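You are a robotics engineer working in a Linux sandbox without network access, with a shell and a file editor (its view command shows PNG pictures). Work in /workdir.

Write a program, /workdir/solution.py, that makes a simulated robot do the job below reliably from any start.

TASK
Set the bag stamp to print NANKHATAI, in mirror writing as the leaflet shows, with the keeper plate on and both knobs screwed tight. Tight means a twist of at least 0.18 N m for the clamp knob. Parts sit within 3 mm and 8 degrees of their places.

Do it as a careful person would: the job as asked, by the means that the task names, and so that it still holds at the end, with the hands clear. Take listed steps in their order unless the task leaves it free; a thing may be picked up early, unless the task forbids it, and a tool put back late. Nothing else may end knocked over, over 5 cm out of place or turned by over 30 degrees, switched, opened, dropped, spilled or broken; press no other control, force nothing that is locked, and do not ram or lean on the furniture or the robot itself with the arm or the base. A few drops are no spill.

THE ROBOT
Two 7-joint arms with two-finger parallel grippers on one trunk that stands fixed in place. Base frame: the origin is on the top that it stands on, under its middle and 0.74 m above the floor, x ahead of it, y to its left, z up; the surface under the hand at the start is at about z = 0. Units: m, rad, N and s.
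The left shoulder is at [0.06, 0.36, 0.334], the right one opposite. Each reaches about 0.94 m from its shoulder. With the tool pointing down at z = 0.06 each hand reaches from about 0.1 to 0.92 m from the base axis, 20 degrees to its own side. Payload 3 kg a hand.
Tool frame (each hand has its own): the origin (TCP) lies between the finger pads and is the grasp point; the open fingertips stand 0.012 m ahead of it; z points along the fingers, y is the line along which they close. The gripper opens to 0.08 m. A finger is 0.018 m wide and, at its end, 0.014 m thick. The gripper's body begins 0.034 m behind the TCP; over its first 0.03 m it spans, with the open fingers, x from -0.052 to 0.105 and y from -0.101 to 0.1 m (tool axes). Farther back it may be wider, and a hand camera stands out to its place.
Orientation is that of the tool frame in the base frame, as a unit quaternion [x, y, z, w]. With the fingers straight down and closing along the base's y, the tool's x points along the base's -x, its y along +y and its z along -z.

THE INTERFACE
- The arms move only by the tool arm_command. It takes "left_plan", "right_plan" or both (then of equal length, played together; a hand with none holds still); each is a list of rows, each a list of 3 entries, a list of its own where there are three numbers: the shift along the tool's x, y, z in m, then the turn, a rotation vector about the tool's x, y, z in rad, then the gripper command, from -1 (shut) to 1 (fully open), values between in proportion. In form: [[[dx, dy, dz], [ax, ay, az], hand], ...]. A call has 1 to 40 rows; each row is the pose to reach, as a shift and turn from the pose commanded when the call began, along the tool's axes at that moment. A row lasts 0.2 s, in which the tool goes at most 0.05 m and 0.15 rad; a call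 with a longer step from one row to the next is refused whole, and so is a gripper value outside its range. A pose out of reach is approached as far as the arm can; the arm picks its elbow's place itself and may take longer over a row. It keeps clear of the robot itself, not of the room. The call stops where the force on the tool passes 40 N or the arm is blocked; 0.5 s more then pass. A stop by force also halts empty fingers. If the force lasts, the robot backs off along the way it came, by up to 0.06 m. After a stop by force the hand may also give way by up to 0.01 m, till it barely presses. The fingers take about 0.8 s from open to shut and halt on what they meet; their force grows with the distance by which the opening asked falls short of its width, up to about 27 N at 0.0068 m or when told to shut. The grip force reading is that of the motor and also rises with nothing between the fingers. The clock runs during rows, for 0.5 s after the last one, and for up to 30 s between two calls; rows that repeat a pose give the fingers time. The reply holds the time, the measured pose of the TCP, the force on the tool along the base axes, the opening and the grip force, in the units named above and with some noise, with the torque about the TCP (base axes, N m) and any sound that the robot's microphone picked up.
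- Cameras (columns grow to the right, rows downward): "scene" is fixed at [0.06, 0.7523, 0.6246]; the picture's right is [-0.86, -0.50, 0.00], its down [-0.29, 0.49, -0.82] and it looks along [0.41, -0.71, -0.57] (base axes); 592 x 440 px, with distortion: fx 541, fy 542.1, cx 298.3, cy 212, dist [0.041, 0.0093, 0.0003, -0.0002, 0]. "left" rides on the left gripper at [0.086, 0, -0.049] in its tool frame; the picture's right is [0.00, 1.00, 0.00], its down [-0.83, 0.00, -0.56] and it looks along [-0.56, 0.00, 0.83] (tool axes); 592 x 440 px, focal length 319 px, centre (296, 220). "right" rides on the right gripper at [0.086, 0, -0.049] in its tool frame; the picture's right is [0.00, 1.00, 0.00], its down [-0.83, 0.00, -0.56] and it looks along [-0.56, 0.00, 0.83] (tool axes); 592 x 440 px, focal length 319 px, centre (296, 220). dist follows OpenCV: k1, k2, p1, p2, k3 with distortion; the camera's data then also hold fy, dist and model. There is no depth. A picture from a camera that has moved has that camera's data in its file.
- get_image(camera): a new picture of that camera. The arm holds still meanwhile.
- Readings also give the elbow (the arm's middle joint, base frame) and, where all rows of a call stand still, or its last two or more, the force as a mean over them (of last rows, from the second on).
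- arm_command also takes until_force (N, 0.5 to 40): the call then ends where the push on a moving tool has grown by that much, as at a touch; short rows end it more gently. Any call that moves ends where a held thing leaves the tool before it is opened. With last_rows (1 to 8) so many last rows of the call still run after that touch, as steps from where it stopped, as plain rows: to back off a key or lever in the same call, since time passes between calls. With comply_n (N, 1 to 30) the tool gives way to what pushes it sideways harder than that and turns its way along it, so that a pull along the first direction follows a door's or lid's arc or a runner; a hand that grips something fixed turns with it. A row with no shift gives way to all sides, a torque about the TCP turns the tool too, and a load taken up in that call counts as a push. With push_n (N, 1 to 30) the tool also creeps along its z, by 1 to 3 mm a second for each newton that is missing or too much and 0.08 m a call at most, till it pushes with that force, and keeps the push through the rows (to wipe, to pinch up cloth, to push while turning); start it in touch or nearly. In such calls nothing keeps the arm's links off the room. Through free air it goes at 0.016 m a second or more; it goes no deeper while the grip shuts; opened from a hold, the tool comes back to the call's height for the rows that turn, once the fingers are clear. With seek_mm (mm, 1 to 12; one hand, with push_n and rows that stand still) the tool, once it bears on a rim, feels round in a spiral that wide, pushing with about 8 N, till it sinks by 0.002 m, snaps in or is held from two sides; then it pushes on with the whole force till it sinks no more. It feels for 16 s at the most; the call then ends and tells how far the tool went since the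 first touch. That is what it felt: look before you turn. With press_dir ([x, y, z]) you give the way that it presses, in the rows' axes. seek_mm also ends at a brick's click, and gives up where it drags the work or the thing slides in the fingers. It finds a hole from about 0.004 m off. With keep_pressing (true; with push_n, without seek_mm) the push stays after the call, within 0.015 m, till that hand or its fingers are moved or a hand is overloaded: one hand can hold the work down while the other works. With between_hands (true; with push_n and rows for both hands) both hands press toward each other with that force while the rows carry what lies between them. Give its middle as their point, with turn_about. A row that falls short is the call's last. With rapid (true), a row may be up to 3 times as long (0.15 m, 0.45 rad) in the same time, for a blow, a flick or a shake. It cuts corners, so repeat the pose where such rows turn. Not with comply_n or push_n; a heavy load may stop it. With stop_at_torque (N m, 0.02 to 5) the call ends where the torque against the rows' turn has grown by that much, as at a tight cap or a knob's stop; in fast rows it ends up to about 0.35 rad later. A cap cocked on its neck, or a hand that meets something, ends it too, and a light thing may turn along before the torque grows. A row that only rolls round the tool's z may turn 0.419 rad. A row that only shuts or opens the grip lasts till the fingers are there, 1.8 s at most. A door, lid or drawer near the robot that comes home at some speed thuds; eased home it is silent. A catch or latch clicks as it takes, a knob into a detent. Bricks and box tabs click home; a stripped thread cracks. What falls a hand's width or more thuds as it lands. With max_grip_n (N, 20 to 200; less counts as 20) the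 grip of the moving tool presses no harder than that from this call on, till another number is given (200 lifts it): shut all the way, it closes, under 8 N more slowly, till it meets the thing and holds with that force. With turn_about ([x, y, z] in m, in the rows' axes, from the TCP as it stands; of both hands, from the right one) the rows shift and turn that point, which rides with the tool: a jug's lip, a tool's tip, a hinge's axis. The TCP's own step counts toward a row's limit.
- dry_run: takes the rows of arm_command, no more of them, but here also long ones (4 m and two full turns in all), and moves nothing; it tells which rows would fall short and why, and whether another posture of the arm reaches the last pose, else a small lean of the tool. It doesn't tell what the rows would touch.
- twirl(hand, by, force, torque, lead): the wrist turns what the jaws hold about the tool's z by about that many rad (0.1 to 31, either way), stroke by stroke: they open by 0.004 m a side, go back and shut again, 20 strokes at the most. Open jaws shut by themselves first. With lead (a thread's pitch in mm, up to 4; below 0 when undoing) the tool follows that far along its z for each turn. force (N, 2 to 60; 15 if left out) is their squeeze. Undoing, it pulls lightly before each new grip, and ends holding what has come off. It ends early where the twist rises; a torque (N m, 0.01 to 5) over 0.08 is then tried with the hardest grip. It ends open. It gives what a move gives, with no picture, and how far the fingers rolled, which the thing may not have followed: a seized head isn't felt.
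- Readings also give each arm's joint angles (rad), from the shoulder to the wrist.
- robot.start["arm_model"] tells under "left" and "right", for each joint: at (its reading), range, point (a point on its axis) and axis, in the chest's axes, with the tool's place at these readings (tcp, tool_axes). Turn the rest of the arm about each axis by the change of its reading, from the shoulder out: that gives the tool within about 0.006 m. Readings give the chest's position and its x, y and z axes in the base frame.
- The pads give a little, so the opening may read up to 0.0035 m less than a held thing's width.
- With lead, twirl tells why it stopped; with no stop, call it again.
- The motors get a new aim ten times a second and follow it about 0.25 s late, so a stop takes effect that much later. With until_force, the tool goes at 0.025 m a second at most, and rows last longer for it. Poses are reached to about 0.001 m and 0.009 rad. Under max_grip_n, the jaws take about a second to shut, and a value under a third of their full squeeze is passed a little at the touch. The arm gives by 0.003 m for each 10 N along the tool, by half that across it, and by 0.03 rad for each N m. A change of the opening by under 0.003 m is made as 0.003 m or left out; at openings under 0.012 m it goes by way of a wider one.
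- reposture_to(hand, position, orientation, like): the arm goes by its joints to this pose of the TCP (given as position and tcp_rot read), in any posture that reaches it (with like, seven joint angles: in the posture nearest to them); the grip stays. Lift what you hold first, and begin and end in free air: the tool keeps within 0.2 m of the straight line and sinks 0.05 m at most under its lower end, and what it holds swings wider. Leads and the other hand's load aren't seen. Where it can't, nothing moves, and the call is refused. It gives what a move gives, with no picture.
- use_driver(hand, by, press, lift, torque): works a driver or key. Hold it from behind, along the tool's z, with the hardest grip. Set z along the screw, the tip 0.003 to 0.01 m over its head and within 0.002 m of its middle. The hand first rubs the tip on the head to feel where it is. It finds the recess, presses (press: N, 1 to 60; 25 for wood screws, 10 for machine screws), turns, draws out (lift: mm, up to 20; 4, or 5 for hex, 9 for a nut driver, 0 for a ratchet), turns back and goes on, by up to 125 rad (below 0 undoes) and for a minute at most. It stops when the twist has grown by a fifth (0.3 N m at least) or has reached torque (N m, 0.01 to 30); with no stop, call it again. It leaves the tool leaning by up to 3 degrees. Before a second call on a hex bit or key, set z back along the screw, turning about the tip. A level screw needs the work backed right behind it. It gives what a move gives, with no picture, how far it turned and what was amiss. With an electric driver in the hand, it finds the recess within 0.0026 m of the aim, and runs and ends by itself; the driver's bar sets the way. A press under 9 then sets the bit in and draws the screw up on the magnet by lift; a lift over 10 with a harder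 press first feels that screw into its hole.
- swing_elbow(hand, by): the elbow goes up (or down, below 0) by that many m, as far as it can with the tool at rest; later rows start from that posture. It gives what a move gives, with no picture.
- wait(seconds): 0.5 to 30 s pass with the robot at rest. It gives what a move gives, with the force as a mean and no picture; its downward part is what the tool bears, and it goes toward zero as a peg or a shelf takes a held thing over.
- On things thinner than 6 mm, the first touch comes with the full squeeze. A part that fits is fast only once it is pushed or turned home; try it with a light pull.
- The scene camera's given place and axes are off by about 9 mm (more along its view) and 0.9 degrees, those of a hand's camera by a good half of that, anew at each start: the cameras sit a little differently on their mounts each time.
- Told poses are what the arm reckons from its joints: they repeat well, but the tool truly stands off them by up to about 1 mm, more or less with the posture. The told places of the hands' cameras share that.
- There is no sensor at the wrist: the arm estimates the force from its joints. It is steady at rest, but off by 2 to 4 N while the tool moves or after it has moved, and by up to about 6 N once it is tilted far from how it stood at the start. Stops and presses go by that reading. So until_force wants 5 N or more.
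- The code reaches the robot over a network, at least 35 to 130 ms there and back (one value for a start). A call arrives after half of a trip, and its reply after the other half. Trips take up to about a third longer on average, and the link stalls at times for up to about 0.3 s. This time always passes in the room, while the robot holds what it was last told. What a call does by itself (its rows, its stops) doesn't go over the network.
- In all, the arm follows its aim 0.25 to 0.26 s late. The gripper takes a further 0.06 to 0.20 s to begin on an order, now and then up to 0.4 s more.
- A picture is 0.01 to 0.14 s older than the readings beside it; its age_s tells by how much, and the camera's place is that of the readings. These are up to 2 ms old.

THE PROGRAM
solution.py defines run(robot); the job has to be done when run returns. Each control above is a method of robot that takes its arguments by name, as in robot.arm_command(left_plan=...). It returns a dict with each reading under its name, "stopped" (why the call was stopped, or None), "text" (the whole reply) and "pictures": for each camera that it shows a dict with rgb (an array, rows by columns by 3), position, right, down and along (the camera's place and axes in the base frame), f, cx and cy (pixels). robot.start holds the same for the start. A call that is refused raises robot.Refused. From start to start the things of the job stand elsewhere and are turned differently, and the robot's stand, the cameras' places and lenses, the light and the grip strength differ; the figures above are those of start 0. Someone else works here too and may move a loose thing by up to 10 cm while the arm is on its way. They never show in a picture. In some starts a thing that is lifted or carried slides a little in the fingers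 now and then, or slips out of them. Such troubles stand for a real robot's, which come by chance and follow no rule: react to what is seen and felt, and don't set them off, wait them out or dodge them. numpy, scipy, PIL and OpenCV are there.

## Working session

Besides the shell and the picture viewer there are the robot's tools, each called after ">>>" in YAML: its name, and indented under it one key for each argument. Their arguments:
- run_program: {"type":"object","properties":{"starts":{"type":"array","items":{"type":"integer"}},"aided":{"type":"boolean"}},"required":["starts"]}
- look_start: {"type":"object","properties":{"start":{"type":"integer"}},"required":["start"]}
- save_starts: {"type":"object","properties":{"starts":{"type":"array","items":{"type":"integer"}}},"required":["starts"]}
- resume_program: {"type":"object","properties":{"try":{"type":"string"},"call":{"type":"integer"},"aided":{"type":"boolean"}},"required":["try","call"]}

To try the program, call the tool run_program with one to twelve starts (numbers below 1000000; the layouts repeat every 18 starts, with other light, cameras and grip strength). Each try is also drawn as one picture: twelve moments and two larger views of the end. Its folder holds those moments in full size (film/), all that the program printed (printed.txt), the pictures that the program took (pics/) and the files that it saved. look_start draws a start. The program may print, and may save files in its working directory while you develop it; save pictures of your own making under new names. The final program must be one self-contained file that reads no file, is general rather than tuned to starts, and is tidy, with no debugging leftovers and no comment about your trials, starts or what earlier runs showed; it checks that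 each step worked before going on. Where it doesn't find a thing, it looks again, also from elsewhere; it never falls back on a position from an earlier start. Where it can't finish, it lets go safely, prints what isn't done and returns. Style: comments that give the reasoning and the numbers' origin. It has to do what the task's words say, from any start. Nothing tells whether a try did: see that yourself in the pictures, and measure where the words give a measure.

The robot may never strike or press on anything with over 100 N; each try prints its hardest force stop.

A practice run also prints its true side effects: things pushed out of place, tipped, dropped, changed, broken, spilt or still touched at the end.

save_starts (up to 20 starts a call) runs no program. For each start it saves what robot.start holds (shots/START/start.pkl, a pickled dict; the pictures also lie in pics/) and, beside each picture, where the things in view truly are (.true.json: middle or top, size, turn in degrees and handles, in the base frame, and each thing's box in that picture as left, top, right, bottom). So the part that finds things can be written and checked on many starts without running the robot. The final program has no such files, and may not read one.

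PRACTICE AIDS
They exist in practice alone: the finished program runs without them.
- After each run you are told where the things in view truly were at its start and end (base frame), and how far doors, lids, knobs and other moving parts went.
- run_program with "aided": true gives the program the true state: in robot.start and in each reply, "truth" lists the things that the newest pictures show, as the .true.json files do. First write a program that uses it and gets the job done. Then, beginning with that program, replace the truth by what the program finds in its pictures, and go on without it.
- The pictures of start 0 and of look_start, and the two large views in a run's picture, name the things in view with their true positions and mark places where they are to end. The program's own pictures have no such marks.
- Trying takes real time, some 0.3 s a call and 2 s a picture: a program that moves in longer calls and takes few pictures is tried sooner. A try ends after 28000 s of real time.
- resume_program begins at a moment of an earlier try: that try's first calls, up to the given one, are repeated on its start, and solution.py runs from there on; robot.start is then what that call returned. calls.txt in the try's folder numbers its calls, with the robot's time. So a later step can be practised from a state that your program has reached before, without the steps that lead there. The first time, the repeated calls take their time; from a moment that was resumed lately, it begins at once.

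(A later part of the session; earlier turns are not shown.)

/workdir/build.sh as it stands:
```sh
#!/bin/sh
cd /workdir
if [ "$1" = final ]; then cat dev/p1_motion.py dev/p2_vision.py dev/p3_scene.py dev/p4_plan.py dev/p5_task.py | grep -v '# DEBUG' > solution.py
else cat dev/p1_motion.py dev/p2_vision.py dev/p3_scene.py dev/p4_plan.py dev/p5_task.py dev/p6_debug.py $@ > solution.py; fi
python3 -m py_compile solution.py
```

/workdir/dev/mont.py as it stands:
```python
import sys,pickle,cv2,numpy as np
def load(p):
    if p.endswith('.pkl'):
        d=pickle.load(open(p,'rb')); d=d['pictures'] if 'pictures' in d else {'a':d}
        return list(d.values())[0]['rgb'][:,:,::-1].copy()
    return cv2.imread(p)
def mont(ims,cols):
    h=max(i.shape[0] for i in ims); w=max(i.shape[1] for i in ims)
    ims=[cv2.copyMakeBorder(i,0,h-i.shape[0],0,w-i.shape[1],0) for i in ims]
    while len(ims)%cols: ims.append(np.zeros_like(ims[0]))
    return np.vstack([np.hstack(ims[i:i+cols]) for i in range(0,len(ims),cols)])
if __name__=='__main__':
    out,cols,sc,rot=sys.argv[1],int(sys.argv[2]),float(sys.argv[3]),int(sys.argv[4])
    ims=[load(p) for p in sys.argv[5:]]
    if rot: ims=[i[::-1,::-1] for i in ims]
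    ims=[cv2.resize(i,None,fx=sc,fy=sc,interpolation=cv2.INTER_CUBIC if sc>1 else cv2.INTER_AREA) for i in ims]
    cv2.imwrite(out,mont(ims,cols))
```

```bash
cd /workdir; cat dev/p3_scene.py
```

```text
# ----------------------------------------------------------------------------------------------
# What is known of the table
# ----------------------------------------------------------------------------------------------

STAND = Boxes.mm((-200, 110, -90, 90, 0, 400),              # clamped to the table between the arms
                 (-60, 135, 290, 430, 0, 200), (-60, 135, -430, -290, 0, 200))      # and their feet
UNSEEN = Boxes.mm((120, 760, -680, 700, 0, 65), (430, 760, -450, 360, 0, 170),
                  (500, 760, -450, 360, 0, 275))            # all that may be there before looking
CLOSE = 0.28        # within this distance a letter's stroke is three pixels wide or more


@dataclass(eq=False)
class Thing:
    """A part of the stamp: its pose and the level that it touches.

    It is `sure` once its height and tilt are known, which takes views from two directions.
    """
    shape: Shape
    T: np.ndarray
    level: float = 0.0
    leans: bool = False
    sure: bool = False
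    letter: str = ""
    looks: int = 0      # close looks at it that have left doubt

    @property
    def solid(self):
        return self.shape.solid.at(self.T)

    @property
    def middle(self):
        return self.shape.middle(self.T)

    @property
    def is_block(self):
        return self.shape.cue == "cream"

    @property
    def upright(self):
        return self.T[2, 2] > np.cos(8 * DEG)

    def __str__(self):
        name = {"cream": "block " + self.letter, "dark": "knob", "brass": "plate"}[self.shape.cue]
        return name.strip()


def pocket(k):
    """The k-th letter's place in the holder. A stamp is set from right to left."""
    return shift((len(WORD) // 2 - k) * PITCH * MM, 0, POCKET_FLOOR * MM)


def two_directions(views, point):
    """Whether two of the views see the point from close by, and 20 degrees or more apart."""
    sights = np.array([view.eye - point for view in views]).reshape(-1, 3)
    sights = (sights / norm(sights)[:, None])[norm(sights) < CLOSE]
    return (sights @ sights.T).min(initial=1) < np.cos(20 * DEG)


def weigh(views, shape, T):
    """How far the colours bear a small shape out: in mm^2 a view, and as a share of its area."""
    patches = [Patch(view, shape.middle(T), shape.cue, 26, 2) for view in views]
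    total, area = sum(patch.evidence(shape, T) for patch in patches)
    return float(total / 4 / len(views)), float(total / area)


class Scene:
    def __init__(self):
        self.holder = self.leaflet = self.mat = self.board = self.plate_home = None     # poses
        self.cloth = NOTHING
        self.plate = None       # while it lies about
        self.loose = []         # blocks and knobs that lie about
        self.fitted = {}        # what has been put on the holder, by place, in the holder's frame

    @property
    def blocks(self):
        return [thing for thing in self.loose if thing.is_block]

    @property
    def knobs(self):
        return [thing for thing in self.loose if not thing.is_block]

    def complete(self):
        """Whether all parts are accounted for: the word's letters, two spare ones and two knobs."""
        return len(self.loose) + sum(place.shape is not PLATE for place in self.fitted) >= len(WORD) + 4

    def doubtful(self):
        """The things whose pose or letter wants a closer look, and hasn't had three."""
        return [thing for thing in self.loose if thing.looks < 3
                and (not thing.sure or thing.is_block and thing.upright and not thing.letter)]

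    def add(self, thing):
        if thing.shape is PLATE:
            self.plate = thing
        else:
            self.loose.append(thing)

    def remove(self, thing):
        if thing is self.plate:
            self.plate = None
        else:
            self.loose.remove(thing)

    def on_holder(self, thing):
        """Whether the thing is on the holder, or so near that it would be in the fingers' way."""
        return thing.solid.gaps(HOLDER.solid.at(self.holder)).min() < 0.015

    def note_fitted(self, place):
        """Counts a part as fitted if it has been seen sitting in this place."""
        for thing, seat in itertools.product(self.loose + [self.plate], place.seats):
            if thing and thing.sure and thing.shape is place.shape:
                distance, angle = apart(thing.T, self.holder @ seat)
                if distance < 0.002 and (angle < 6 * DEG or thing.shape is KNOB and thing.upright):
                    self.remove(thing)
                    thing.T, self.fitted[place] = seat, thing
                    return True
        return False

    def stamp(self):
        """The holder's shape with the edges of the letters and the plate that are on it."""
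        edges, solid = POCKETS.edges, HOLLOW
        for thing in self.fitted.values():
            edges += thing.shape.edges[thing.shape.edges.cue != ""].at(thing.T)
            solid += thing.solid
        return Shape(edges, solid)

    def walls(self):
        """The table stands in a corner. The wall ahead may be anywhere behind the leaflet's stand."""
        ahead = 650 if self.leaflet is None else self.leaflet[0, 3] / MM + 190
        return Boxes.mm((ahead, 900, -1500, 1500, 0, 1500), (-500, 900, -800, -680, 0, 1500))

    def supports(self, holder=HOLDER.solid):
        """The large things that something may lie on or lean against."""
        known = ((MAT.solid, self.mat), (BOARD.solid, self.board), (RESTS, self.plate_home), (holder, self.holder))
        return sum((solid.at(T) for solid, T in known if T is not None), NOTHING)

    def screens(self):
        """The things with red on them that are no part of the job."""
        return self.cloth + (NOTHING if self.leaflet is None else LEAFLET.solid.at(self.leaflet))

    def upright_things(self):
        return self.screens() + self.walls() + STAND

    def parts_on(self, but=None):
        """What has been put on the holder."""
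        return sum((thing.solid.at(self.holder) for thing in self.fitted.values() if thing is not but), NOTHING)

    def things(self, but=None):
        return sum((thing.solid for thing in self.loose + [self.plate] if thing not in (but, None)),
                   self.parts_on(but))

    def fixtures(self):
        return TABLE + self.upright_things() + self.supports() + (UNSEEN if self.leaflet is None else NOTHING)

    def obstacles(self, but=None):
        return self.fixtures() + self.things(but)

    def bearers(self, holder=HOLDER.solid):
        """All that is broad enough to bear a block or a knob."""
        boxes = self.supports(holder) + self.parts_on() + (self.plate.solid if self.plate else NOTHING)
        return boxes[boxes.half[:, :2].min(1) > 0.004]

    def levels(self, point):
        """The heights of the table and of what could bear a thing within its length of the point."""
        boxes = self.bearers(HOLLOW)
        near = norm(np.maximum(np.abs(boxes.local(point)) - boxes.half, 0)[:, :2]) < 0.025
        return sorted({0.0, *np.round(boxes.T[:, 2, 3] + boxes.half[:, 2], 3)[near].tolist()})

    def is_possible(self, shape, T, level, leans):
        """A thing can't cut into another, float beside one, or lean on nothing."""
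        solid = shape.solid.at(shift(z=0.002) @ T)
        under = np.r_[shape.middle(T)[:2], level - 0.002]
        borne = level == 0 or self.bearers().distance(under) < 0.004
        propped = solid.gaps(self.supports() + self.things()).min() < 0.005
        return solid.gaps(self.bearers(HOLLOW)).min() > -0.003 and borne and (propped or not leans)

    def has_room_for(self, thing, margin=0.002):
        """Whether a thing that was seen is another than the known ones."""
        return (self.things().distance(thing.middle) > margin
                and thing.solid.gaps(self.parts_on()).min() > -0.002)

    # Large things

    def map_large_things(self, views):
        """Places the boards, the plate, the leaflet and the cloth, as far as the views show them."""
        def find(shape, cue, *size):
            T = find_oblong(views, shape, cue, *size)
            return None if T is None else fit_level(views, shape, T, [8, 4, 2])[0]

        self.mat, self.board = find(MAT, "grey", 110, 110, 8), find(BOARD, "green", 140, 85, 8)
        self.leaflet = fit_level(views, LEAFLET, self.leaflet, [14, 8, 4, 2])[0]
        T = find_plate(views)
        if T is not None:
            self.plate, self.plate_home = Thing(PLATE, T), T
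        # The checked cloth is the patch that is not wood round the place where red is dense.
        known = (self.supports() + self.upright_things()).distance(raised(GRID.reshape(-1, 2), 0.01))
        free = known.reshape(GRID.shape[:2]) > 0.012
        dense = blur(np.float32(free & (table_map(views, "red", 0.02) > 0)), 0.02 / CELL) > 0.15
        near = ndimage.distance_transform_edt(~dense) < 0.09 / CELL
        other = ndimage.binary_opening(table_map(views, "wood", 0.02) < 0, iterations=2)
        cloth = ndimage.binary_propagation(dense & other, mask=other & near & free)
        for row in range(0, len(cloth), 4):
            xy = GRID[row:row + 4][cloth[row:row + 4]] / MM
            if len(xy):
                self.cloth += Boxes.mm((*np.c_[xy.min(0) - 2, xy.max(0) + 2].ravel(), 0, 35))

    # Blocks and knobs

    def blobs(self, view, cue):
        """Pixels in the middle of patches of that colour that have about the size of the sought."""
        if cue == "red":
            _, _, stats, px = cv2.connectedComponentsWithStats(np.uint8(view.maps[cue] > 127))
            px, size, least, most = px[1:], np.sqrt(stats[1:, cv2.CC_STAT_AREA]), 0.0012, 0.03
        else:
            patch = np.uint8(blur(view.maps[cue], 1.5) > 127)
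            patch = cv2.morphologyEx(patch, cv2.MORPH_CLOSE, np.ones((7, 7) if cue == "dark" else 1))
            radius = blur(cv2.distanceTransform(patch, cv2.DIST_L2, 5), 1)
            peaks = (radius == ndimage.maximum_filter(radius, 31)) & (radius > 4)
            px, size, least, most = np.argwhere(peaks)[:, ::-1] * 1.0, radius[peaks], 0.0055, 0.018
        points = view.on_plane(px, 0.02)
        size, distance = size * view.depth(points) / view.f, norm(points - view.eye)
        screens = self.upright_things().grown(0.008)
        if cue == "dark" and self.mat is not None:
            screens += MAT.solid.at(shift(z=0.016) @ self.mat)
        keep = (view.shows(points, screens, margin=8) & (size > least) & (size < most)
                & (distance < 0.45) & (view.eye[2] - 0.02 > 0.5 * distance))
        return list(zip(px[keep], points[keep]))

    def explains(self, view, px):
        """Whether a known thing covers this pixel."""
        return self.things().grown(0.002).hide(view.eye, view.on_plane(px[None], 0))[0]

    def identify(self, view, px, sought, views):
        """The thing at a blob, in the pose that suits the views best; None if there is none."""
        point, shape = view.on_plane(px, 0.02), KNOB if sought is KNOB else BLANK
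        others = self.things() + self.screens()
        near = [v for v in views if v is not view and v.shows(point[None], others, 20)[0]
                and v.steepness(point) > 0.5]
        views = [view] + sorted(near, key=lambda v: norm(v.eye - point))[:3]
        levels = self.levels(point)
        # One view can leave a tilt ambiguous, so the guesses come from two.
        guesses = [(view, *guess) for guess in guess_poses(view, px, sought, levels[0])[:5]]
        point = carry(guesses[0][1], sought.mark)
        for v in views[1:2]:
            guesses += [(v, *guess) for guess in guess_poses(v, v.project(point), sought, levels[0])[:3]]
        found = []
        for (v, start, leans), level in itertools.product(guesses, levels):
            mark = carry(start, sought.mark)
            start = shift(*v.on_plane(v.project(mark), mark[2] + level - levels[0]) - mark) @ start
            T = fit_lying([v], shape, start, level, leans, [4, 2], others)[0]
            T, share, hits = fit_lying(views, shape, T, level, leans, [5, 3, 2, 2], others)
            colour, part = weigh(views, sought, T)
            # An edge point found counts as much as 8 mm^2 of colour, one missed against it; the
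            # rarer and the impossible poses have to be better by a margin.
            score = colour + 8 * hits * (2 - 1 / max(share, 0.1)) / len(views)
            score -= 60 * leans + 250 * (not self.is_possible(shape, T, level, leans))
            found.append((score, part, share, Thing(shape, T, level, leans)))
        score, part, share, thing = max(found, key=lambda entry: entry[0])
        thing.dbg = [(round(f[0]), round(f[1], 2), round(f[2], 2), round(np.arccos(f[3].T[2, 2].clip(-1, 1)) / DEG), f[3].level) for f in sorted(found, key=lambda e: -e[0])[:3]]  # DEBUG
        self.last = thing  # DEBUG
        # Pictures disagree a little, so the edges of the best pose are checked in each on its own.
        _, shares, hits = zip(*[fit_lying([v], shape, thing.T, thing.level, False, [3, 2], others)
                                for v in views])
        share = np.average(shares, weights=np.add(hits, 1))
        thing.dbg.insert(0, (round(score), round(part, 2), round(float(share), 2), max(hits)))  # DEBUG
        if part < 0.25 or share < 0.58 or max(hits) < 25:
            return None
        thing.sure = two_directions(views, thing.middle)
        self.read(thing, views)
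        return thing

    def read(self, thing, views):
        """Names a standing block's letter if the views leave no doubt."""
        views = [view for view in views
                 if view.steepness(thing.middle) > 0.6 and norm(view.eye - thing.middle) < CLOSE]
        if thing.is_block and thing.upright and views and not thing.letter:
            letter, T, match, lead = read_letter(views, thing.T)
            if match > 0.7 and lead > 0.07:
                thing.letter, thing.shape, thing.T = letter, BLOCKS[letter], T

    def discover(self, views):
        """Adds the blocks and knobs that the views show and that are not known yet."""
        for cue, sought in SOUGHT.items():
            blobs = [(norm(point - view.eye) / view.steepness(point) ** 2, view, px)
                     for view in views for px, point in self.blobs(view, cue)]
            for _, view, px in sorted(blobs, key=lambda blob: blob[0]):
                if not self.complete() and not self.explains(view, px):
                    thing = self.identify(view, px, sought, views)
                    if thing and self.has_room_for(thing):
                        self.loose.append(thing)
                    else: self.rejected.append((cue, view.on_plane(px, .02), self.last.dbg[0]))  # DEBUG

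    def confirm(self, thing, view):
        """Whether the view shows the thing where it is known to lie; if so it refines the pose."""
        others = self.things(thing) + self.screens()
        T, share, hits = fit_lying([view], thing.shape, thing.T, thing.level, False, [5, 3, 2], others)
        self.checks.append((str(thing), round(share, 2), hits, round(weigh([view], thing.shape, T)[1], 2), round(apart(T, thing.T)[0] / MM, 1)))  # DEBUG
        # Colour is the weaker witness: a block's top looks grey in the sun, and its sides like wood.
        if share < 0.5 or hits < 15 or share + weigh([view], thing.shape, T)[1] / 2 < 0.6:
            return False
        thing.T = T
        self.read(thing, [view])
        return True

    def still_there(self, thing, view):
        """Brings all that the view shows up to date; tells whether this thing is where it was."""
        if thing.shape is PLATE:
            T, share, hits = fit_level([view], PLATE, thing.T, [10, 6, 3, 2], self.things(thing))
            self.checks.append((str(thing), round(share, 2), hits, round(apart(T, thing.T)[0] / MM, 1)))  # DEBUG
            thing.sure = share > 0.55 and hits > 40
            thing.T = T if thing.sure else thing.T
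            self.update([view])
            return thing.sure
        there = self.confirm(thing, view)
        self.update([view], but=thing if there else None)
        thing.sure &= there
        return there

    def update(self, views, but=None):
        """Checks the loose things that the views show well, and looks for new ones.

        A thing that is not confirmed stays on the list, unsure, till its place is seen empty or
        something is found there afresh.
        """
        doubted = []
        for thing in self.loose:
            corners, others = carry(thing.T, thing.shape.corners), self.things(thing) + self.screens()
            clear = [view for view in views if view.shows(corners, others).mean() > 0.7
                     and view.steepness(thing.middle) > 0.4 and norm(view.eye - thing.middle) < 0.36]
            if not clear or thing is but:
                continue
            view = min(clear, key=lambda view: norm(view.eye - thing.middle))
            second_look = not thing.sure and two_directions(clear, thing.middle)
            if second_look or not self.confirm(thing, view):
                doubted.append((thing, weigh(clear, thing.shape, thing.T)[1] < -0.5))
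        for thing, _ in doubted:
            self.loose.remove(thing)
        self.discover(views)
        for thing, gone in doubted:
            if not gone and self.has_room_for(thing, 0.008):
                thing.sure = False
                self.loose.append(thing)
Scene.rejected = []; Scene.checks = []  # DEBUG
```

```bash
cd /workdir; cat dev/p4_plan.py; cat dev/p6_debug.py; cat dev/resume.py; cat lg.sh; cat dev/an.py
```

```text
# ----------------------------------------------------------------------------------------------
# Ways to hold a thing and to set it down
# ----------------------------------------------------------------------------------------------

HOVER = 0.055       # the hand looks from this high over a grasp, clear of the tallest block
PLAY = 0.010        # the fingers open this much wider than the thing, if there is room
KNOB_OPENING = 0.034    # between strokes; wider, the fingers would meet the last letter
ON_ITS_SIDE = 8     # the cost of setting a thing down other than upright
ARM_WEIGHT = 0.3    # what the arm's comfort counts beside the safety of a grasp
RESTING = np.array([(0, 0, 1), (1, 0, 0), (-1, 0, 0), (0, 0.99, -0.139), (0, -0.99, -0.139)])  # what may point up
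HAND_OUTLINE = np.unique((PALM + fingers(0.02)).corners.reshape(-1, 3) * [1, 0, 1], axis=0)


def lifted(P, by):
    """Tool poses moved upward, in the plane of the pads so that these pass the thing freely."""
    up = np.array([0, 0, 1]) - P[..., 2, 1, None] * P[..., :3, 1]
    return pose(by * up / norm(up)[..., None]) @ P


def lowest(T, points):
    """The height of the lowest of the points, for each of the poses T."""
    return (T[..., 2, :3] @ points.T).min(-1) + T[..., 2, 3]


def tightness(gap, weight):
    """A cost for coming nearer than 5 mm, the sum of what pictures and arm may be off by."""
    return np.where(gap > 0.0008, weight * np.maximum(1 - gap / 0.005, 0), np.inf)


def settled(shape, T, level):
    """The pose into which a thing tips when it is let go so: the nearest way that it can rest."""
    up = RESTING[np.argmax(RESTING @ T[2, :3])]
    axis = np.cross(T[:3, :3] @ up, [0, 0, 1])
    about = shift(*shape.middle(T))
    return shape.rest(about @ twist(np.r_[0, 0, 0, axis]) @ inv(about) @ T, level)


def stances(shape, held):
    """How to set down a thing that is held so (in tool axes): tool poses over the origin, costs.

    The hand can tilt by about 33 degrees with its camera down and by 62 with it up before it meets
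    the table, which together is just enough to stand a lying block up. A block may be let go a few
    degrees off upright; it tips only at 20. Failing that, the thing is laid on a side.
    """
    ups = held[:, :3, :3] @ RESTING.T
    best, cheapest = np.zeros_like(held), np.full(len(held), np.inf)
    for side, lean in itertools.product(range(len(RESTING)), (0, 2, -2, 4, -4, 7, -7)):
        x, y, z = ups[..., side].T
        P = DOWN @ spin(1, np.arctan2(x, -z) + lean * DEG)
        P[:, 2, 3] = -lowest(P @ held, shape.corners)
        P[:, 0, 3] = -(P @ held @ [*shape.middle(np.eye(4)), 1])[:, 0]
        cost = ON_ITS_SIDE * (side > 0) + 0.2 * abs(lean) + tightness(lowest(P, HAND_OUTLINE), 2)
        better = (cost < cheapest) & (P[:, 2, 2] < 0) & (np.abs(y) < 0.25)
        best[better], cheapest[better] = P[better], cost[better]
    return best, cheapest


@dataclass
class Grasps:
    """Tool poses in a thing's frame. Those of one `family` differ only by a shift.

    Each has the width between the pads, a cost, and further costs for setting the thing down and
    for fitting it to the holder.
    """
    T: np.ndarray
    family: np.ndarray
    width: np.ndarray
    cost: np.ndarray
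    setting: np.ndarray
    fitting: np.ndarray

    def ranked(self, T, to_fit):
        """The grasps that keep the hand off the table with the thing at T, best first, and costs."""
        poses = T @ self.T
        tilt, roll = np.arccos(np.clip(-poses[:, 2, 2], -1, 1)), np.abs(poses[:, 2, 1])
        cost = self.cost + (self.fitting if to_fit else self.setting) + 2 * tilt + 2 * roll
        index = np.flatnonzero(np.isfinite(cost) & (tilt < 72 * DEG) & (roll < 0.72))
        index = index[lowest(poses[index], HAND_OUTLINE) > 0.0008]
        index = index[np.argsort(cost[index])]
        return index, cost[index]


def face(x, z0, z1):
    """Points 2 mm apart on a flat side, `x` mm to both sides of its middle."""
    return np.array(list(itertools.product(np.arange(1 - x, x, 2), [0], np.arange(z0 + 1, z1, 2)))) * MM


def side_grasps(shape, width, frames, step, side, avoid=np.zeros((0, 3)), fits=lambda T: False):
    """Grasps across two opposite sides, along the y of each frame and at any tilt about it.

    The more of `side` the pads cover the better, and they must keep off `avoid`. `fits` tells
    which of the grasps leave room for fitting the thing.
    """
    tilts, x, z = (a.ravel() for a in np.meshgrid(np.arange(0, 360, step), np.arange(-14, 15, 2),
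                                                  np.arange(-8, 33, 2)))
    T = pose(np.c_[x, 0 * x, z] * MM) @ DOWN @ spin(1, tilts * DEG)

    def under_pad(points, margin):
        x, z = (np.float32(row[:, :3]) @ np.float32(points.T) + row[:, 3:] for row in inv(T).swapaxes(0, 1)[::2])
        return (np.abs(x) < 0.009 + margin) & (z > -0.009) & (z < 0.012 + margin)

    cover = under_pad(side, 0).mean(1)
    cover /= cover.max()
    # The thing stays 6 mm clear of the palm, and a round one has to lie well within the pads' width.
    off_centre = np.abs(inv(T)[:, 0] @ [*side.mean(0), 1])
    keep = ((cover > 0.27) & ~under_pad(avoid, 0.0025).any(1) & ((off_centre < 0.004) | (shape is not KNOB))
            & (lowest(inv(frames[0] @ T), shape.corners) > -0.028))
    each = lambda values: np.tile(values[keep], len(frames))
    T = (frames[:, None] @ T[keep]).reshape(-1, 4, 4)
    family = each(tilts) + 360 * np.repeat(np.arange(len(frames)), keep.sum()) + 1j * width
    return Grasps(T, family, np.full(len(T), width), 1.5 / each(cover) - 1.5 + 0.03 * np.abs(each(x)),
                  stances(shape, inv(T))[1], np.where(fits(T), 0, np.full(len(T), np.inf)))


def all_grasps():
    """The grasps of blocks, knobs and the plate, by their colour."""
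    # A block goes into its pocket held across the holder, by its body, with the hand above its foot.
    across = side_grasps(BLANK, 0.019, spin(2, [0, np.pi]), 3, face(7, FOOT_TOP, BODY_TOP), face(7, 0, FOOT_TOP),
                         lambda T: (lowest(T, HAND_OUTLINE) > 0.0115) & (T[:, 2, 2] < -0.7))
    along = side_grasps(BLANK, 0.014, spin(2, [np.pi / 2, -np.pi / 2]), 3, face(9, 0, BODY_TOP))
    ends = shift(z=TYPE_HEIGHT / 2 * MM) @ spin(0, [np.pi / 2, -np.pi / 2]) @ shift(z=-0.015)
    by_ends = side_grasps(BLANK, 0.031, ends, 6, face(6, 7, 23))
    by_foot = side_grasps(BLANK, 0.024, spin(2, [0, np.pi]), 3, face(7, 1, FOOT_TOP))
    kinds = (across, along, by_ends, by_foot)
    block = Grasps(*map(np.concatenate, zip(*(vars(kind).values() for kind in kinds))))
    # A knob is screwed about the tool's own axis.
    knob = side_grasps(KNOB, 0.025, spin(2, np.arange(0, 360, 15) * DEG), 6, face(3, 2, KNOB_TOP),
                       fits=lambda T: (T[:, 2, 2] < -0.999) & (norm(T[:, :2, 3]) == 0) & (T[:, 2, 3] > 0.013))
    # The plate is held across its width with the fingertips 5 mm below it. It hangs level when held
    # near its middle; 14 mm off that, the camera has the end of the window in view.
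    x, z, turns = (a.ravel() for a in np.meshgrid([-14, -30, 0, 20], [7, 9, 11, 13], [0, 180]))
    plate = Grasps(spin(2, turns * DEG) @ pose(np.c_[x, 0 * x, z] * MM) @ DOWN, turns + 1j * x,
                   np.full(len(x), 0.042), 0.1 * np.abs(x + 14) + 0.3 * (z - 7), 0.0 * x, 0.0 * x)
    return {"cream": block, "dark": knob, "brass": plate}


@dataclass
class Plan:
    """A way to take a thing: the tool's pose in the thing's frame, and the fingers' settings."""
    arm: Arm
    thing: Thing
    grasp: np.ndarray
    width: float
    opening: float
    cost: float


class Planner:
    """Chooses grasps, places to set things down, and strokes.

    `failed` lists the arms and tool poses that have been tried in vain, so that a second attempt
    goes about it differently.
    """

    def __init__(self, scene):
        self.scene, self.grasps, self.failed = scene, all_grasps(), []

    def room(self, thing, poses, opening):
        """A cost for the hand's nearness to other things; most for those that could be upset."""
        points = np.array(poses)[:, :3, 3]
        middle = points.mean(0)
        within = norm(points - middle).max() + 0.2
        return sum(tightness(hand_gap(poses, opening, boxes.near(middle, within), 0.005), weight)
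                   for boxes, weight in ((self.scene.fixtures(), 1), (self.scene.things(but=thing), 4)))

    def effort(self, arm, thing, P):
        """The arm's cost for coming down to the pose P."""
        misses = [apart(P, Q) for tried, Q in self.failed if tried is arm]
        return (ARM_WEIGHT * arm.effort([lifted(P, HOVER), P], self.scene.obstacles(but=thing))
                + sum(3 * np.exp(-distance / 0.02 - angle / 0.3) for distance, angle in misses))

    def seat_room(self, thing, poses, width):
        """The hand's room at a seat, shut and opened; taken a little above, as it may stop there."""
        poses = lifted(poses, 0.006 if thing.shape is PLATE else 0.002)
        shut = self.room(thing, poses, width) if thing.is_block else 0
        return 0.5 * np.minimum(shut, 8) + self.room(thing, poses, width + 0.008)

    def grasp(self, arm, thing, seats=None):
        """The best plan for taking the thing, or None.

        With `seats`, the grasp must suit fitting the thing, at one of these poses if any are given;
        else it must suit setting the thing down.
        """
        grasps = self.grasps[thing.shape.cue]
        index, cost = grasps.ranked(thing.T, seats is not None)
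        best, tried = Plan(arm, thing, None, 0, 0, np.inf), defaultdict(list)
        for first in range(0, len(index), 300):
            if cost[first] > best.cost - 0.8:
                break
            chunk, found = index[first:first + 300], []
            for width in set(grasps.width[chunk]):
                these = grasps.width[chunk] == width
                G, base = grasps.T[chunk[these]], cost[first:first + 300][these]
                if seats:
                    base = base + np.min([self.seat_room(thing, seat @ G, width) for seat in seats], 0)
                for play, extra in ((PLAY, 0), (0.006, 1)):
                    total = base + extra + self.room(thing, thing.T @ G, width + play)
                    found += [(c, i, width + play) for c, i in zip(total, chunk[these]) if c < np.inf]
            for total, i, opening in sorted(found):
                # Nearly equal grasps fare alike with the arm, so only the best of a family is tried;
                # but close to the arm's own column a few millimetres decide.
                P = thing.T @ grasps.T[i]
                out = min(norm(P[:2, 3] - arm.chain.shoulder[:2]), 0.2)
                if total > best.cost - 0.8 or any(cheaper <= total and out < before + 0.003
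                                                  for cheaper, before in tried[grasps.family[i]]):
                    continue
                if self.room(thing, [lifted(P, by) for by in (0.012, 0.025, 0.04, HOVER)], opening).max() > total:
                    continue
                tried[grasps.family[i]].append((total, out))
                total += self.effort(arm, thing, P)
                if seats and total < best.cost:
                    total += min(self.effort(arm, thing, seat @ grasps.T[i]) for seat in seats)
                if total < best.cost:
                    best = Plan(arm, thing, grasps.T[i], grasps.width[i], opening, total)
        return best if best.cost < np.inf else None

    def seat(self, arm, thing, seats, held):
        """Which of the seats suits the arm best with the thing held so; None if none will do."""
        poses = np.array(seats) @ inv(held)
        costs = self.seat_room(thing, poses, arm.width) + [self.effort(arm, thing, P) for P in poses]
        return costs.argmin() if costs.min() < np.inf else None

    def spots(self, arm, reach):
        """Level places on the table or the mat with `reach` of room round them, clear of the walls,
        the leaflet and the arms' feet by a hand's breadth."""
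        scene = self.scene
        xy = np.array(list(itertools.product(np.arange(0.2, 0.6, 0.015), np.arange(-0.55, 0.5, 0.015))))
        spots = raised(xy, 0.004)
        keep = scene.supports().distance(spots) > reach - 0.01
        if scene.mat is not None:
            on_mat = MAT.solid.at(scene.mat).grown([-reach / 2, -reach / 2, 0]).distance(spots) < 0
            keep, spots[on_mat, 2] = keep | on_mat, 0.012
        keep &= scene.things().distance(spots) > reach
        keep &= (scene.screens() + scene.walls()).distance(spots + [0, 0, 0.06]) > reach + 0.07
        keep &= np.minimum(*(norm(xy - a.chain.shoulder[:2]) for a in (arm, arm.other))) > 0.25
        return spots[keep] - [0, 0, 0.004]

    def spot(self, arm, thing, held):
        """The tool pose for setting the thing down near the hand, at a place and turn from which it
        can be taken up again in the best way; and the level there. None if there is no room."""
        if thing.shape is PLATE:
            return self.on_rests(arm, thing, held)
        (stance,), (cost,) = stances(thing.shape, held[None])
        spots = self.spots(arm, 0.045)
        if cost == np.inf or not len(spots):
            return None
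        grasps = self.grasps[thing.shape.cue]
        again = grasps.ranked(stance @ held, to_fit=cost < ON_ITS_SIDE)[0][0]
        uses = ((stance, arm.width + PLAY), (stance @ held @ grasps.T[again], grasps.width[again] + PLAY))
        way = 3 * norm(spots[:, :2] - arm.T[:2, 3])
        spots, way = spots[np.argsort(way)], np.sort(way)
        best, cheapest = None, np.inf
        for first, yaw in itertools.product(range(0, len(spots), 80), np.arange(0, 360, 20) * DEG):
            if way[first] > cheapest - 0.8:
                break
            places, cost = pose(spots[first:first + 80], rot(2, yaw)), way[first:first + 80]
            for P, opening in uses:
                # A further 10 mm from other things leave room for the poses to change a little.
                cost = (cost + self.room(thing, lifted(places @ P, 0.001), opening)
                        + (hand_gap(places @ P, opening, self.scene.things(), 0.015) < 0.015))
            if cost.min() < cheapest - 0.8:
                place = places[cost.argmin()]
                total = cost.min() + sum(self.effort(arm, thing, place @ P) for P, _ in uses)
                if total < cheapest:
                    best, cheapest = (place @ stance, place[2, 3]), total
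        return best

    def on_rests(self, arm, plate, held):
        """The same for the plate, which goes back on its rests."""
        T = self.scene.plate_home
        k = self.seat(arm, plate, [T, T @ HALF_TURN], held)
        return None if k is None else ((T, T @ HALF_TURN)[k] @ inv(held), T[2, 3])

    def strokes(self, arm, knob, stud):
        """The tool pose at which strokes on a seated knob begin and how far they turn; or None.

        The open fingers must pass the last letter, and the hand the leaflet.
        """
        step = 10 * DEG
        poses = shift(*stud) @ DOWN @ spin(2, np.arange(36) * step)
        letters = sum((thing.solid.at(self.scene.holder) for thing in self.scene.fitted.values()
                       if thing.is_block), NOTHING)
        free = ((hand_gap(poses, KNOB_OPENING, letters) > 0.002)
                & (hand_gap(poses, 0.04, self.scene.upright_things()) > 0.008))
        best, cheapest = None, np.inf
        for count, first in itertools.product((15, 11, 8, 5, 3), range(36)):
            shortness = 0.5 * (15 - count)
            if shortness < cheapest - 2 and np.roll(free, -first)[:count + 1].all():
                way = [lifted(poses[first], HOVER), poses[first], poses[(first + count) % 36]]
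                cost = shortness + arm.effort(way, self.scene.obstacles(but=knob))
                if cost < cheapest:
                    best, cheapest = (poses[first], count * step), cost
        return best


# ---- development only ----
import pickle, time, traceback, builtins
np.set_printoptions(precision=2, suppress=True, linewidth=200)
_LOG = open("log.txt", "w"); _D = dict(job=None, n=0, calls=0, t=0, truth={})
def log(*a):
    builtins.print(f"[{_D['calls']} {_D['t']:.0f}s]", *a, file=_LOG, flush=True)
def print(*a):
    log("PRINT", *a); builtins.print(*a)
def _plan(p):
    P = p.thing.T @ p.grasp
    return f"{p.arm.name} c{p.cost:.1f} w{p.width*1e3:.0f}/{p.opening*1e3:.0f} tilt {np.arcsin(P[2,0])/DEG:.0f} roll {np.arcsin(P[2,1])/DEG:.0f} at {(p.grasp[:3,3]*1e3).round(0)} low {lowest(P,HAND_OUTLINE)*1e3:.1f}"
Plan.__repr__ = _plan
def _err(th, truth):
    tr = [t for t in truth if "tilt" in t and ("block" in t["name"]) == th.is_block and ("plate" in t["name"]) == (th.shape is PLATE)]
    if not tr: return ""
    c = carry(th.T, [0, 0, .0155 if th.is_block else .002 if th.shape is PLATE else .006]); t = min(tr, key=lambda t: norm(c - t["centre"]))
    return f"<{t['name'][6:8]} t{t['tilt']} e{((c - t['centre'])*1e3).round(1)}>"
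def _thing(th, truth):
    return f"{th}@{(th.middle*1e3).round(0)} t{np.arccos(th.T[2,2].clip(-1,1))/DEG:.0f}{'L'*th.leans}{'' if th.sure else '?'} {_err(th, truth)}"
class _Robot:
    def __init__(s, r): s.r = r; s.start = r.start; s.Refused = r.Refused
    def __getattr__(s, name):
        def call(**k):
            try: o = getattr(s.r, name)(**k)
            except s.r.Refused as e: log("REFUSED", name, e); raise
            _D["calls"] += 1; _D["t"] = o.get("time", _D["t"])
            if name == "get_image":
                job = _D["job"]; p = dict(o["pictures"][k["camera"]]); rgb = p.pop("rgb"); cam = job.cameras[k["camera"]]
                _D["last"] = o.get("truth", [])
                for t in _D["last"]: _D["truth"][t["name"], tuple(t["centre"])] = t
                p.update(label=traceback.extract_stack()[-3].name, arm=k["camera"], width=job.arm.width, truth=o.get("truth"), png=cv2.imencode(".png", rgb)[1], mount=cam.mount, wood=cam.wood, state=_state(job))
                with open("pics.pkl", "ab") as f: pickle.dump(p, f)
                log("pic", _D["n"], p["label"], k["camera"]); _D["n"] += 1
            elif name == "dry_run":
                if "fall short" in o["text"]: log("DRY", o["text"])
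            else:
                if o.get("stopped") and "until_force" not in k: log("STOPPED", name, o["stopped"])
                for line in o["text"].split("\n"):
                    if "sound" in line or "heard" in line or "thud" in line: log("SOUND", line)
            return o
        return call
def _pack(th):
    return th and (next(k for k, s in {**BLOCKS, "blank": BLANK, "knob": KNOB, "plate": PLATE}.items() if s is th.shape), th.T, th.level, th.leans, th.sure, th.letter, th.looks)
def _state(job):
    sc = job.scene
    return dict(large={k: getattr(sc, k) for k in ("holder", "leaflet", "mat", "board", "plate_home")}, boxes={k: (getattr(sc, k).T, getattr(sc, k).half) for k in ("cloth",)},
                plate=_pack(sc.plate), loose=[_pack(t) for t in sc.loose], fitted={p.name: _pack(t) for p, t in sc.fitted.items()}, carried=_pack(job.carried), held=job.held,
                cams={k: (c.mount, c.wood) for k, c in job.cameras.items()}, q=(job.left.q, job.right.q), call=_D["calls"], arm=job.arm.name, tight=[p.name for p in job.tight], width=getattr(job, "width", 0), openings=(job.left.opening, job.right.opening))
_init = Job.__init__
def _job(self, robot): _init(self, _Robot(robot)); _D["job"] = self
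Job.__init__ = _job
def _wrap(name):
    f = getattr(Scene, name)
    def g(self, *a, **k):
        before = {id(t): t.sure for t in self.loose}; old = list(self.loose); t0 = time.process_time(); r = f(self, *a, **k)
        if name == "update" or not _D.get("seen"):
            _D["seen"] = 1; truth = _D["last"] if name == "update" and len(a[0]) == 1 else list(_D["truth"].values())
            if Scene.checks: log("  checks", str(Scene.checks).replace("np.float64", "")); Scene.checks.clear()
            for t in self.loose:
                if before.get(id(t)) is None or before[id(t)] and not t.sure: log("  new " if id(t) not in before else "  doubt", _thing(t, truth), str(getattr(t, "dbg", "")[:3]).replace("np.float64", ""))
            gone = [t for t in old if t not in self.loose and self.things().distance(t.middle) > 0.004]
            if gone: log("  gone", [_thing(t, []) for t in gone])
            log("  count", len(self.blocks), len(self.knobs), len(self.fitted), "cpu %.1f" % (time.process_time() - t0))
        return r
    setattr(Scene, name, g)
_wrap("update"); _wrap("discover")
# python3 dev/resume.py RUN PIC : builds solution.py so that it goes on from the state saved with that picture; prints the call number
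import sys,pickle,base64,subprocess
run,i=sys.argv[1],int(sys.argv[2]); out=[]
with open(f'/workdir/runs/{run}/pics.pkl','rb') as f:
    for _ in range(i+1): p=pickle.load(f)
st=p['state']
open('/workdir/dev/_res.py','w').write(f'''
import base64
_ST = pickle.loads(base64.b64decode({base64.b64encode(pickle.dumps(st))!r}))
def _survey(job):
    sc, st = job.scene, _ST; SH = {{**BLOCKS, "blank": BLANK, "knob": KNOB, "plate": PLATE}}; PL = {{p.name: p for p in job.places}}
    un = lambda t: t and Thing(SH[t[0]], *t[1:])
    for k, v in st["large"].items(): setattr(sc, k, v)
    sc.cloth = Boxes(*st["boxes"]["cloth"])
    if "rests" in st["boxes"]: R = st["boxes"]["rests"][0]; sc.plate_home = pose(R[:, :3, 3].mean(0) + [0, 0, .006], R[0, :3, :3])
    sc.plate = un(st["plate"]); sc.loose = [un(t) for t in st["loose"]]; sc.fitted = {{PL[k]: un(t) for k, t in st["fitted"].items()}}
    job.tight = [PL[k] for k in st.get("tight", [])]
    for k, (m, w) in st["cams"].items(): job.cameras[k].mount, job.cameras[k].wood = m, w
    job.arm = job.left if {p['arm']!r} == "left" else job.right
    for a in (job.left, job.right): a.opening = a.width
    if st["carried"]:
        job.carried = un(st["carried"]); job.width = job.arm.width; job.arm.opening = 0; job.hold(st["held"])
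    _D["seen"] = 1; _D["last"] = []
Job.survey = _survey
''')
subprocess.run(['/workdir/build.sh','dev/_res.py']+sys.argv[3:])
line=[l for l in open(f'/workdir/runs/{run}/log.txt') if f' pic {i} ' in l][0]; print(line.strip())
#!/bin/sh
# lg.sh rundir [pattern to drop]
grep -v "^\[[0-9]* [0-9]*s\] \(pic\|  checks\|  count\)" /workdir/runs/$1/log.txt | sed 's/stopped in row [0-9]* ([a-z]* hand): the force on the tool changed by as much as was asked; the commanded pose now lies on the row.s line, as far along as the tool got/TOUCH/; s/\[([0-9-]*, [0-9.-]*, [0-9.]*, [0-9]*), (.*$//' | uniq | cut -c1-200
# analysis helpers: load a run's picture stream, rebuild scenes, draw overlays
import sys,time,pickle,glob; sys.path.insert(0,'/workdir/dev')
from mont import mont
for f in ('p1_motion','p2_vision','p3_scene','p4_plan','p5_task'): exec(compile(open(f'/workdir/dev/{f}.py').read(),f,'exec'))
np.set_printoptions(precision=2,suppress=True,linewidth=190)
def log(*a): print(*a)
SH={**BLOCKS,'blank':BLANK,'knob':KNOB,'plate':PLATE}; PL={p.name:p for p in places()}
def load(run):
    out=[]
    with open(f'/workdir/runs/{run}/pics.pkl','rb') as f:
        while 1:
            try: out.append(pickle.load(f))
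            except EOFError: return out
def unpack(t): return t and Thing(SH[t[0]],*t[1:])
def scene(p):
    st=p['state']; sc=Scene()
    for k,v in st['large'].items(): setattr(sc,k,v)
    sc.cloth=Boxes(*st['boxes']['cloth'])
    sc.plate=unpack(st['plate']); sc.loose=[unpack(t) for t in st['loose']]; sc.fitted={PL[k]:unpack(t) for k,t in st['fitted'].items()}
    return sc
def cams(P):
    out={}
    for k,(m,w) in P[-1]['state']['cams'].items(): out[k]=Camera(); out[k].mount,out[k].wood=m,w
    return out
def view(p,C):
    p=dict(p); p['rgb']=cv2.imdecode(p['png'],1); v=View(p,C[p['arm']],fingers(p['width'])); v.p=p; return v
def draw(v,items,sc=1,crop=None,size=220):
    im=v.p['rgb'].copy(); o=np.zeros(2)
    if crop is not None:
        o=np.clip(np.rint(v.project(np.array(crop))-size/2),0,np.maximum(v.size-size,0)).astype(int); im=im[o[1]:o[1]+size,o[0]:o[0]+size]
    im=cv2.resize(im,None,fx=sc,fy=sc,interpolation=cv2.INTER_CUBIC if sc>=1 else cv2.INTER_AREA)
    for shape,T,*col in items:
        e=shape.edges; pts=carry(T,e.points); own=((v.eye-pts)/norm(v.eye-pts)[:,None])@T[:3,:3]
        ok=(np.sum(own*e.normal,1)>.12)&(np.sum(own*e.averted,1)<.08)&(v.depth(pts)>.02)
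        for q in v.project(pts[ok]): cv2.circle(im,tuple(np.rint((q-o+.5)*sc-.5).astype(int).tolist()),int(sc>1.5),col[0] if col else (0,255,255),-1)
    return im
def overlay(p,C,sc=1,after=None,**k):
    v=view(p,C); s=scene(after or p); st=p['state']
    items=[(t.shape,t.T,(0,255,255) if t.sure else (255,0,255)) for t in s.loose+[s.plate] if t]
    if s.holder is not None: items+=[(POCKETS,s.holder,(0,255,0))]+[(t.shape,s.holder@t.T,(0,128,255)) for t in s.fitted.values()]
    if st['carried']: items.append((SH[st['carried'][0]],v.tool@(after or p)['state']['held'],(255,255,0)))
    return draw(v,items,sc,**k)
def show(ims,cols,name='a'): cv2.imwrite(f'/workdir/v/{name}.png',mont([np.ascontiguousarray(i[:,:,::-1]) if i.ndim==3 else cv2.cvtColor(i,cv2.COLOR_GRAY2BGR) for i in ims],cols))
class FR: pass
def arms(p,s,sc):
    r=FR(); r.start=pickle.load(open(f'/workdir/shots/{s}/start.pkl','rb')); L,R=Arm(r,'left',sc),Arm(r,'right',sc); L.other,R.other=R,L
    for a,q in zip((L,R),p['state']['q']): a.q=q; a.T=a.aim=a.chain.tool(q)
    return L,R
if __name__=='__main__' and sys.argv[0].endswith('an.py'):
    P=load(sys.argv[1]); C=cams(P); idx=eval('list('+sys.argv[2]+')'); sc=float(sys.argv[4]) if len(sys.argv)>4 else 1; ims=[]
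    for i in idx:
        im=draw(view(P[i],C),[],sc) if 'raw' in sys.argv else overlay(P[i],C,sc,P[min(i+1,len(P)-1)] if 'after' in sys.argv else None)
        cv2.putText(im,f"{i} {P[i]['label']}",(5,18),0,0.6,(0,255,0),2); ims.append(im)
    show(ims,int(sys.argv[3]))
```

```bash
cd /workdir; sed -n 314,360p dev/p2_vision.py; python3 dev/resume.py 011_start2 66; ls runs
```

```text
# The leaflet is an A3 sheet that leans back by 27 degrees from its foot line, which runs along y.
LEAFLET = Shape(Edges.face([(0, 210, 0), (0, -210, 0), (135, -210, 265), (135, 210, 265)], "grey", 5.0),
                Boxes.mm((0.5, 12, -211, 211, 0, 298)).at(spin(1, 27 * DEG))
                + Boxes.mm((70, 195, -211, 211, 0, 130)))


# ----------------------------------------------------------------------------------------------
# Fitting a shape's edges to pictures
# ----------------------------------------------------------------------------------------------

def find_edges(view, edges, T, reach, hidden):
    """Looks up to `reach` pixels to both sides of each visible edge point for the edge.

    Returns the points' indices, the places found, the directions looked in, and how many points
    should have been visible. Far off, the material's map guides; close by, colour steps are sharper.
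    """
    points = carry(T, edges.points)
    sight = (view.eye - points) / norm(view.eye - points)[:, None]
    own = sight @ T[:3, :3]
    index = np.flatnonzero((np.sum(own * edges.normal, 1) > 0.12) & (np.sum(own * edges.averted, 1) < 0.08))
    index = index[view.shows(points[index] + 0.002 * sight[index], hidden)]
    if not len(index):
        return index, np.zeros((0, 2)), np.zeros((0, 2)), 0
    px = view.project(points[index])
    tangent = view.project(points[index] + 1e-4 * edges.along[index] @ T[:3, :3].T) - px
    tangent /= np.maximum(norm(tangent), 1e-9)[:, None]
    outward = np.c_[-tangent[:, 1], tangent[:, 0]]
    offsets = np.arange(-reach - 1.5, reach + 1.6, 0.5)
    places = (px[:, None, None] + offsets[:, None, None] * outward[:, None, None]
              + np.array([-1.5, 0, 1.5])[:, None] * tangent[:, None, None])
    colour = sample(view.rgb, places).mean(2)
    step = norm(colour[:, 4:] - colour[:, :-4]) / (norm(colour.mean(1))[:, None] + 30)
    for cue in set(edges.cue[index]) - {""}:
        these = edges.cue[index] == cue
        level = view.amount(cue, places[these]).mean(2)
        fall = np.maximum(level[:, :-4] - level[:, 4:], 0)
        step[these] = fall * 0.3 if reach > 3 else step[these] * (0.15 + fall)
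    offsets = offsets[2:-2]
    peak = (step[:, 1:-1] >= step[:, :-2]) & (step[:, 1:-1] > step[:, 2:])
    liked = step[:, 1:-1] * peak * np.exp(-0.5 * (offsets[1:-1] / (reach + 0.5)) ** 2)
    k, rows = liked.argmax(1) + 1, np.arange(len(index))
    left, top, right = step[rows, k - 1], step[rows, k], step[rows, k + 1]
    found = offsets[k] + 0.25 * (right - left) / np.maximum(2 * top - left - right, 1e-9)
    good = liked.max(1) > 0.025
    return index[good], (px + found[:, None] * outward)[good], outward[good], len(index)


[416 576s] pic 66 look right
002_start0
003_start0
004_start0
005_start12
005_start15
005_start2
005_start5
005_start6
005_start7
005_start8
005_start9
006_start0
007_start0
007_start1
007_start2
007_start3
008_start6
009_start0
009_start5
010_start0
011_start0
011_start2
011_start5
011_start7
012_start2
013_start7
014_start5
015_start5
```

>>> resume_program:
  try: "011_start2"
  call: 416
  aided: true

```text
start 2: the program ran to its end; ended at 1027 s after 245 calls; force stops 0; side effects: none; picture: runs/016_start2/film.png
truly, at the start (base frame, m): stamp holder middle [0.3, 0.006, 0.017], turned -19.0 degrees; letter n block middle [0.354, 0.293, 0.024], turned 94.0 degrees; letter a block middle [0.33, 0.365, 0.024], turned 121.0 degrees; letter n block middle [0.369, 0.455, 0.024], turned 36.0 degrees; letter k block middle [0.276, 0.434, 0.024], turned -107.0 degrees; letter h block middle [0.34, 0.331, 0.024], turned 115.0 degrees; letter a block middle [0.377, 0.247, 0.016], turned -23.0 degrees; letter t block middle [0.418, 0.465, 0.024], turned 130.0 degrees; letter a block middle [0.19, 0.453, 0.007], turned -13.0 degrees; letter i block middle [0.419, 0.349, 0.024], turned 111.0 degrees; keeper plate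 middle [0.355, -0.165, 0.022], turned 0.0 degrees; clamp knob middle [0.421, -0.232, 0.014], turned -71.0 degrees; clamp knob middle [0.387, -0.104, 0.014], turned 142.0 degrees; stamp leaflet middle [0.616, 0.079, 0.133], turned -88.0 degrees; letter l block middle [0.403, 0.416, 0.024], turned -83.0 degrees; letter board middle [0.337, 0.382, 0.004], turned -83.0 degrees
truly, at the end (base frame, m): stamp holder middle [0.301, 0.005, 0.017], turned -18.0 degrees; letter n block middle [0.335, -0.006, 0.024], turned -18.0 degrees; letter a block middle [0.284, 0.011, 0.024], turned -18.0 degrees; letter n block middle [0.369, -0.017, 0.024], turned -18.0 degrees; letter k block middle [0.318, -0.001, 0.024], turned -18.0 degrees; letter h block middle [0.301, 0.005, 0.024], turned 162.0 degrees; letter a block middle [0.352, -0.012, 0.024], turned -18.0 degrees; letter t block middle [0.267, 0.016, 0.024], turned -18.0 degrees; letter a block middle [0.25, 0.022, 0.024], turned -18.0 degrees; letter i block middle [0.233, 0.028, 0.024], turned -18.0 degrees; keeper plate middle [0.302, 0.005, 0.02], turned -18.0 degrees; clamp knob middle [0.421, -0.232, 0.014], turned -71.0 degrees; clamp knob middle [0.387, -0.104, 0.014], turned 142.0 degrees; letter l block middle [0.403, 0.416, 0.024], turned -83.0 degrees; red towel middle [0.47, -0.434, 0.021], its own corners [[0.528, -0.528, 0.004], [0.454, -0.461, 0.001], [0.38, -0.429, 0.005], [0.515, -0.37, 0.007]], 20% lying open; letter board middle [0.337, 0.382, 0.004], turned -83.0 degrees
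the right arm stopped: stopped in row 5 (right hand): the held thing left the tool; the commanded pose is now the measured one
the plate was lost on the way
nothing can be taken for the keeper plate
nothing can be taken for the keeper plate
nothing can be taken for the keeper plate
nothing can be taken for the keeper plate
nothing can be taken for the keeper plate
nothing can be taken for the keeper plate
nothing can be taken for the keeper plate
nothing can be taken for the keeper plate
nothing can be taken for the keeper plate
nothing can be taken for the keeper plate
nothing can be taken for the keeper plate
nothing can be taken for the keeper plate
could not fit the keeper plate
Not done: the keeper plate is not on; knob 1 is not on; knob 2 is not on
```

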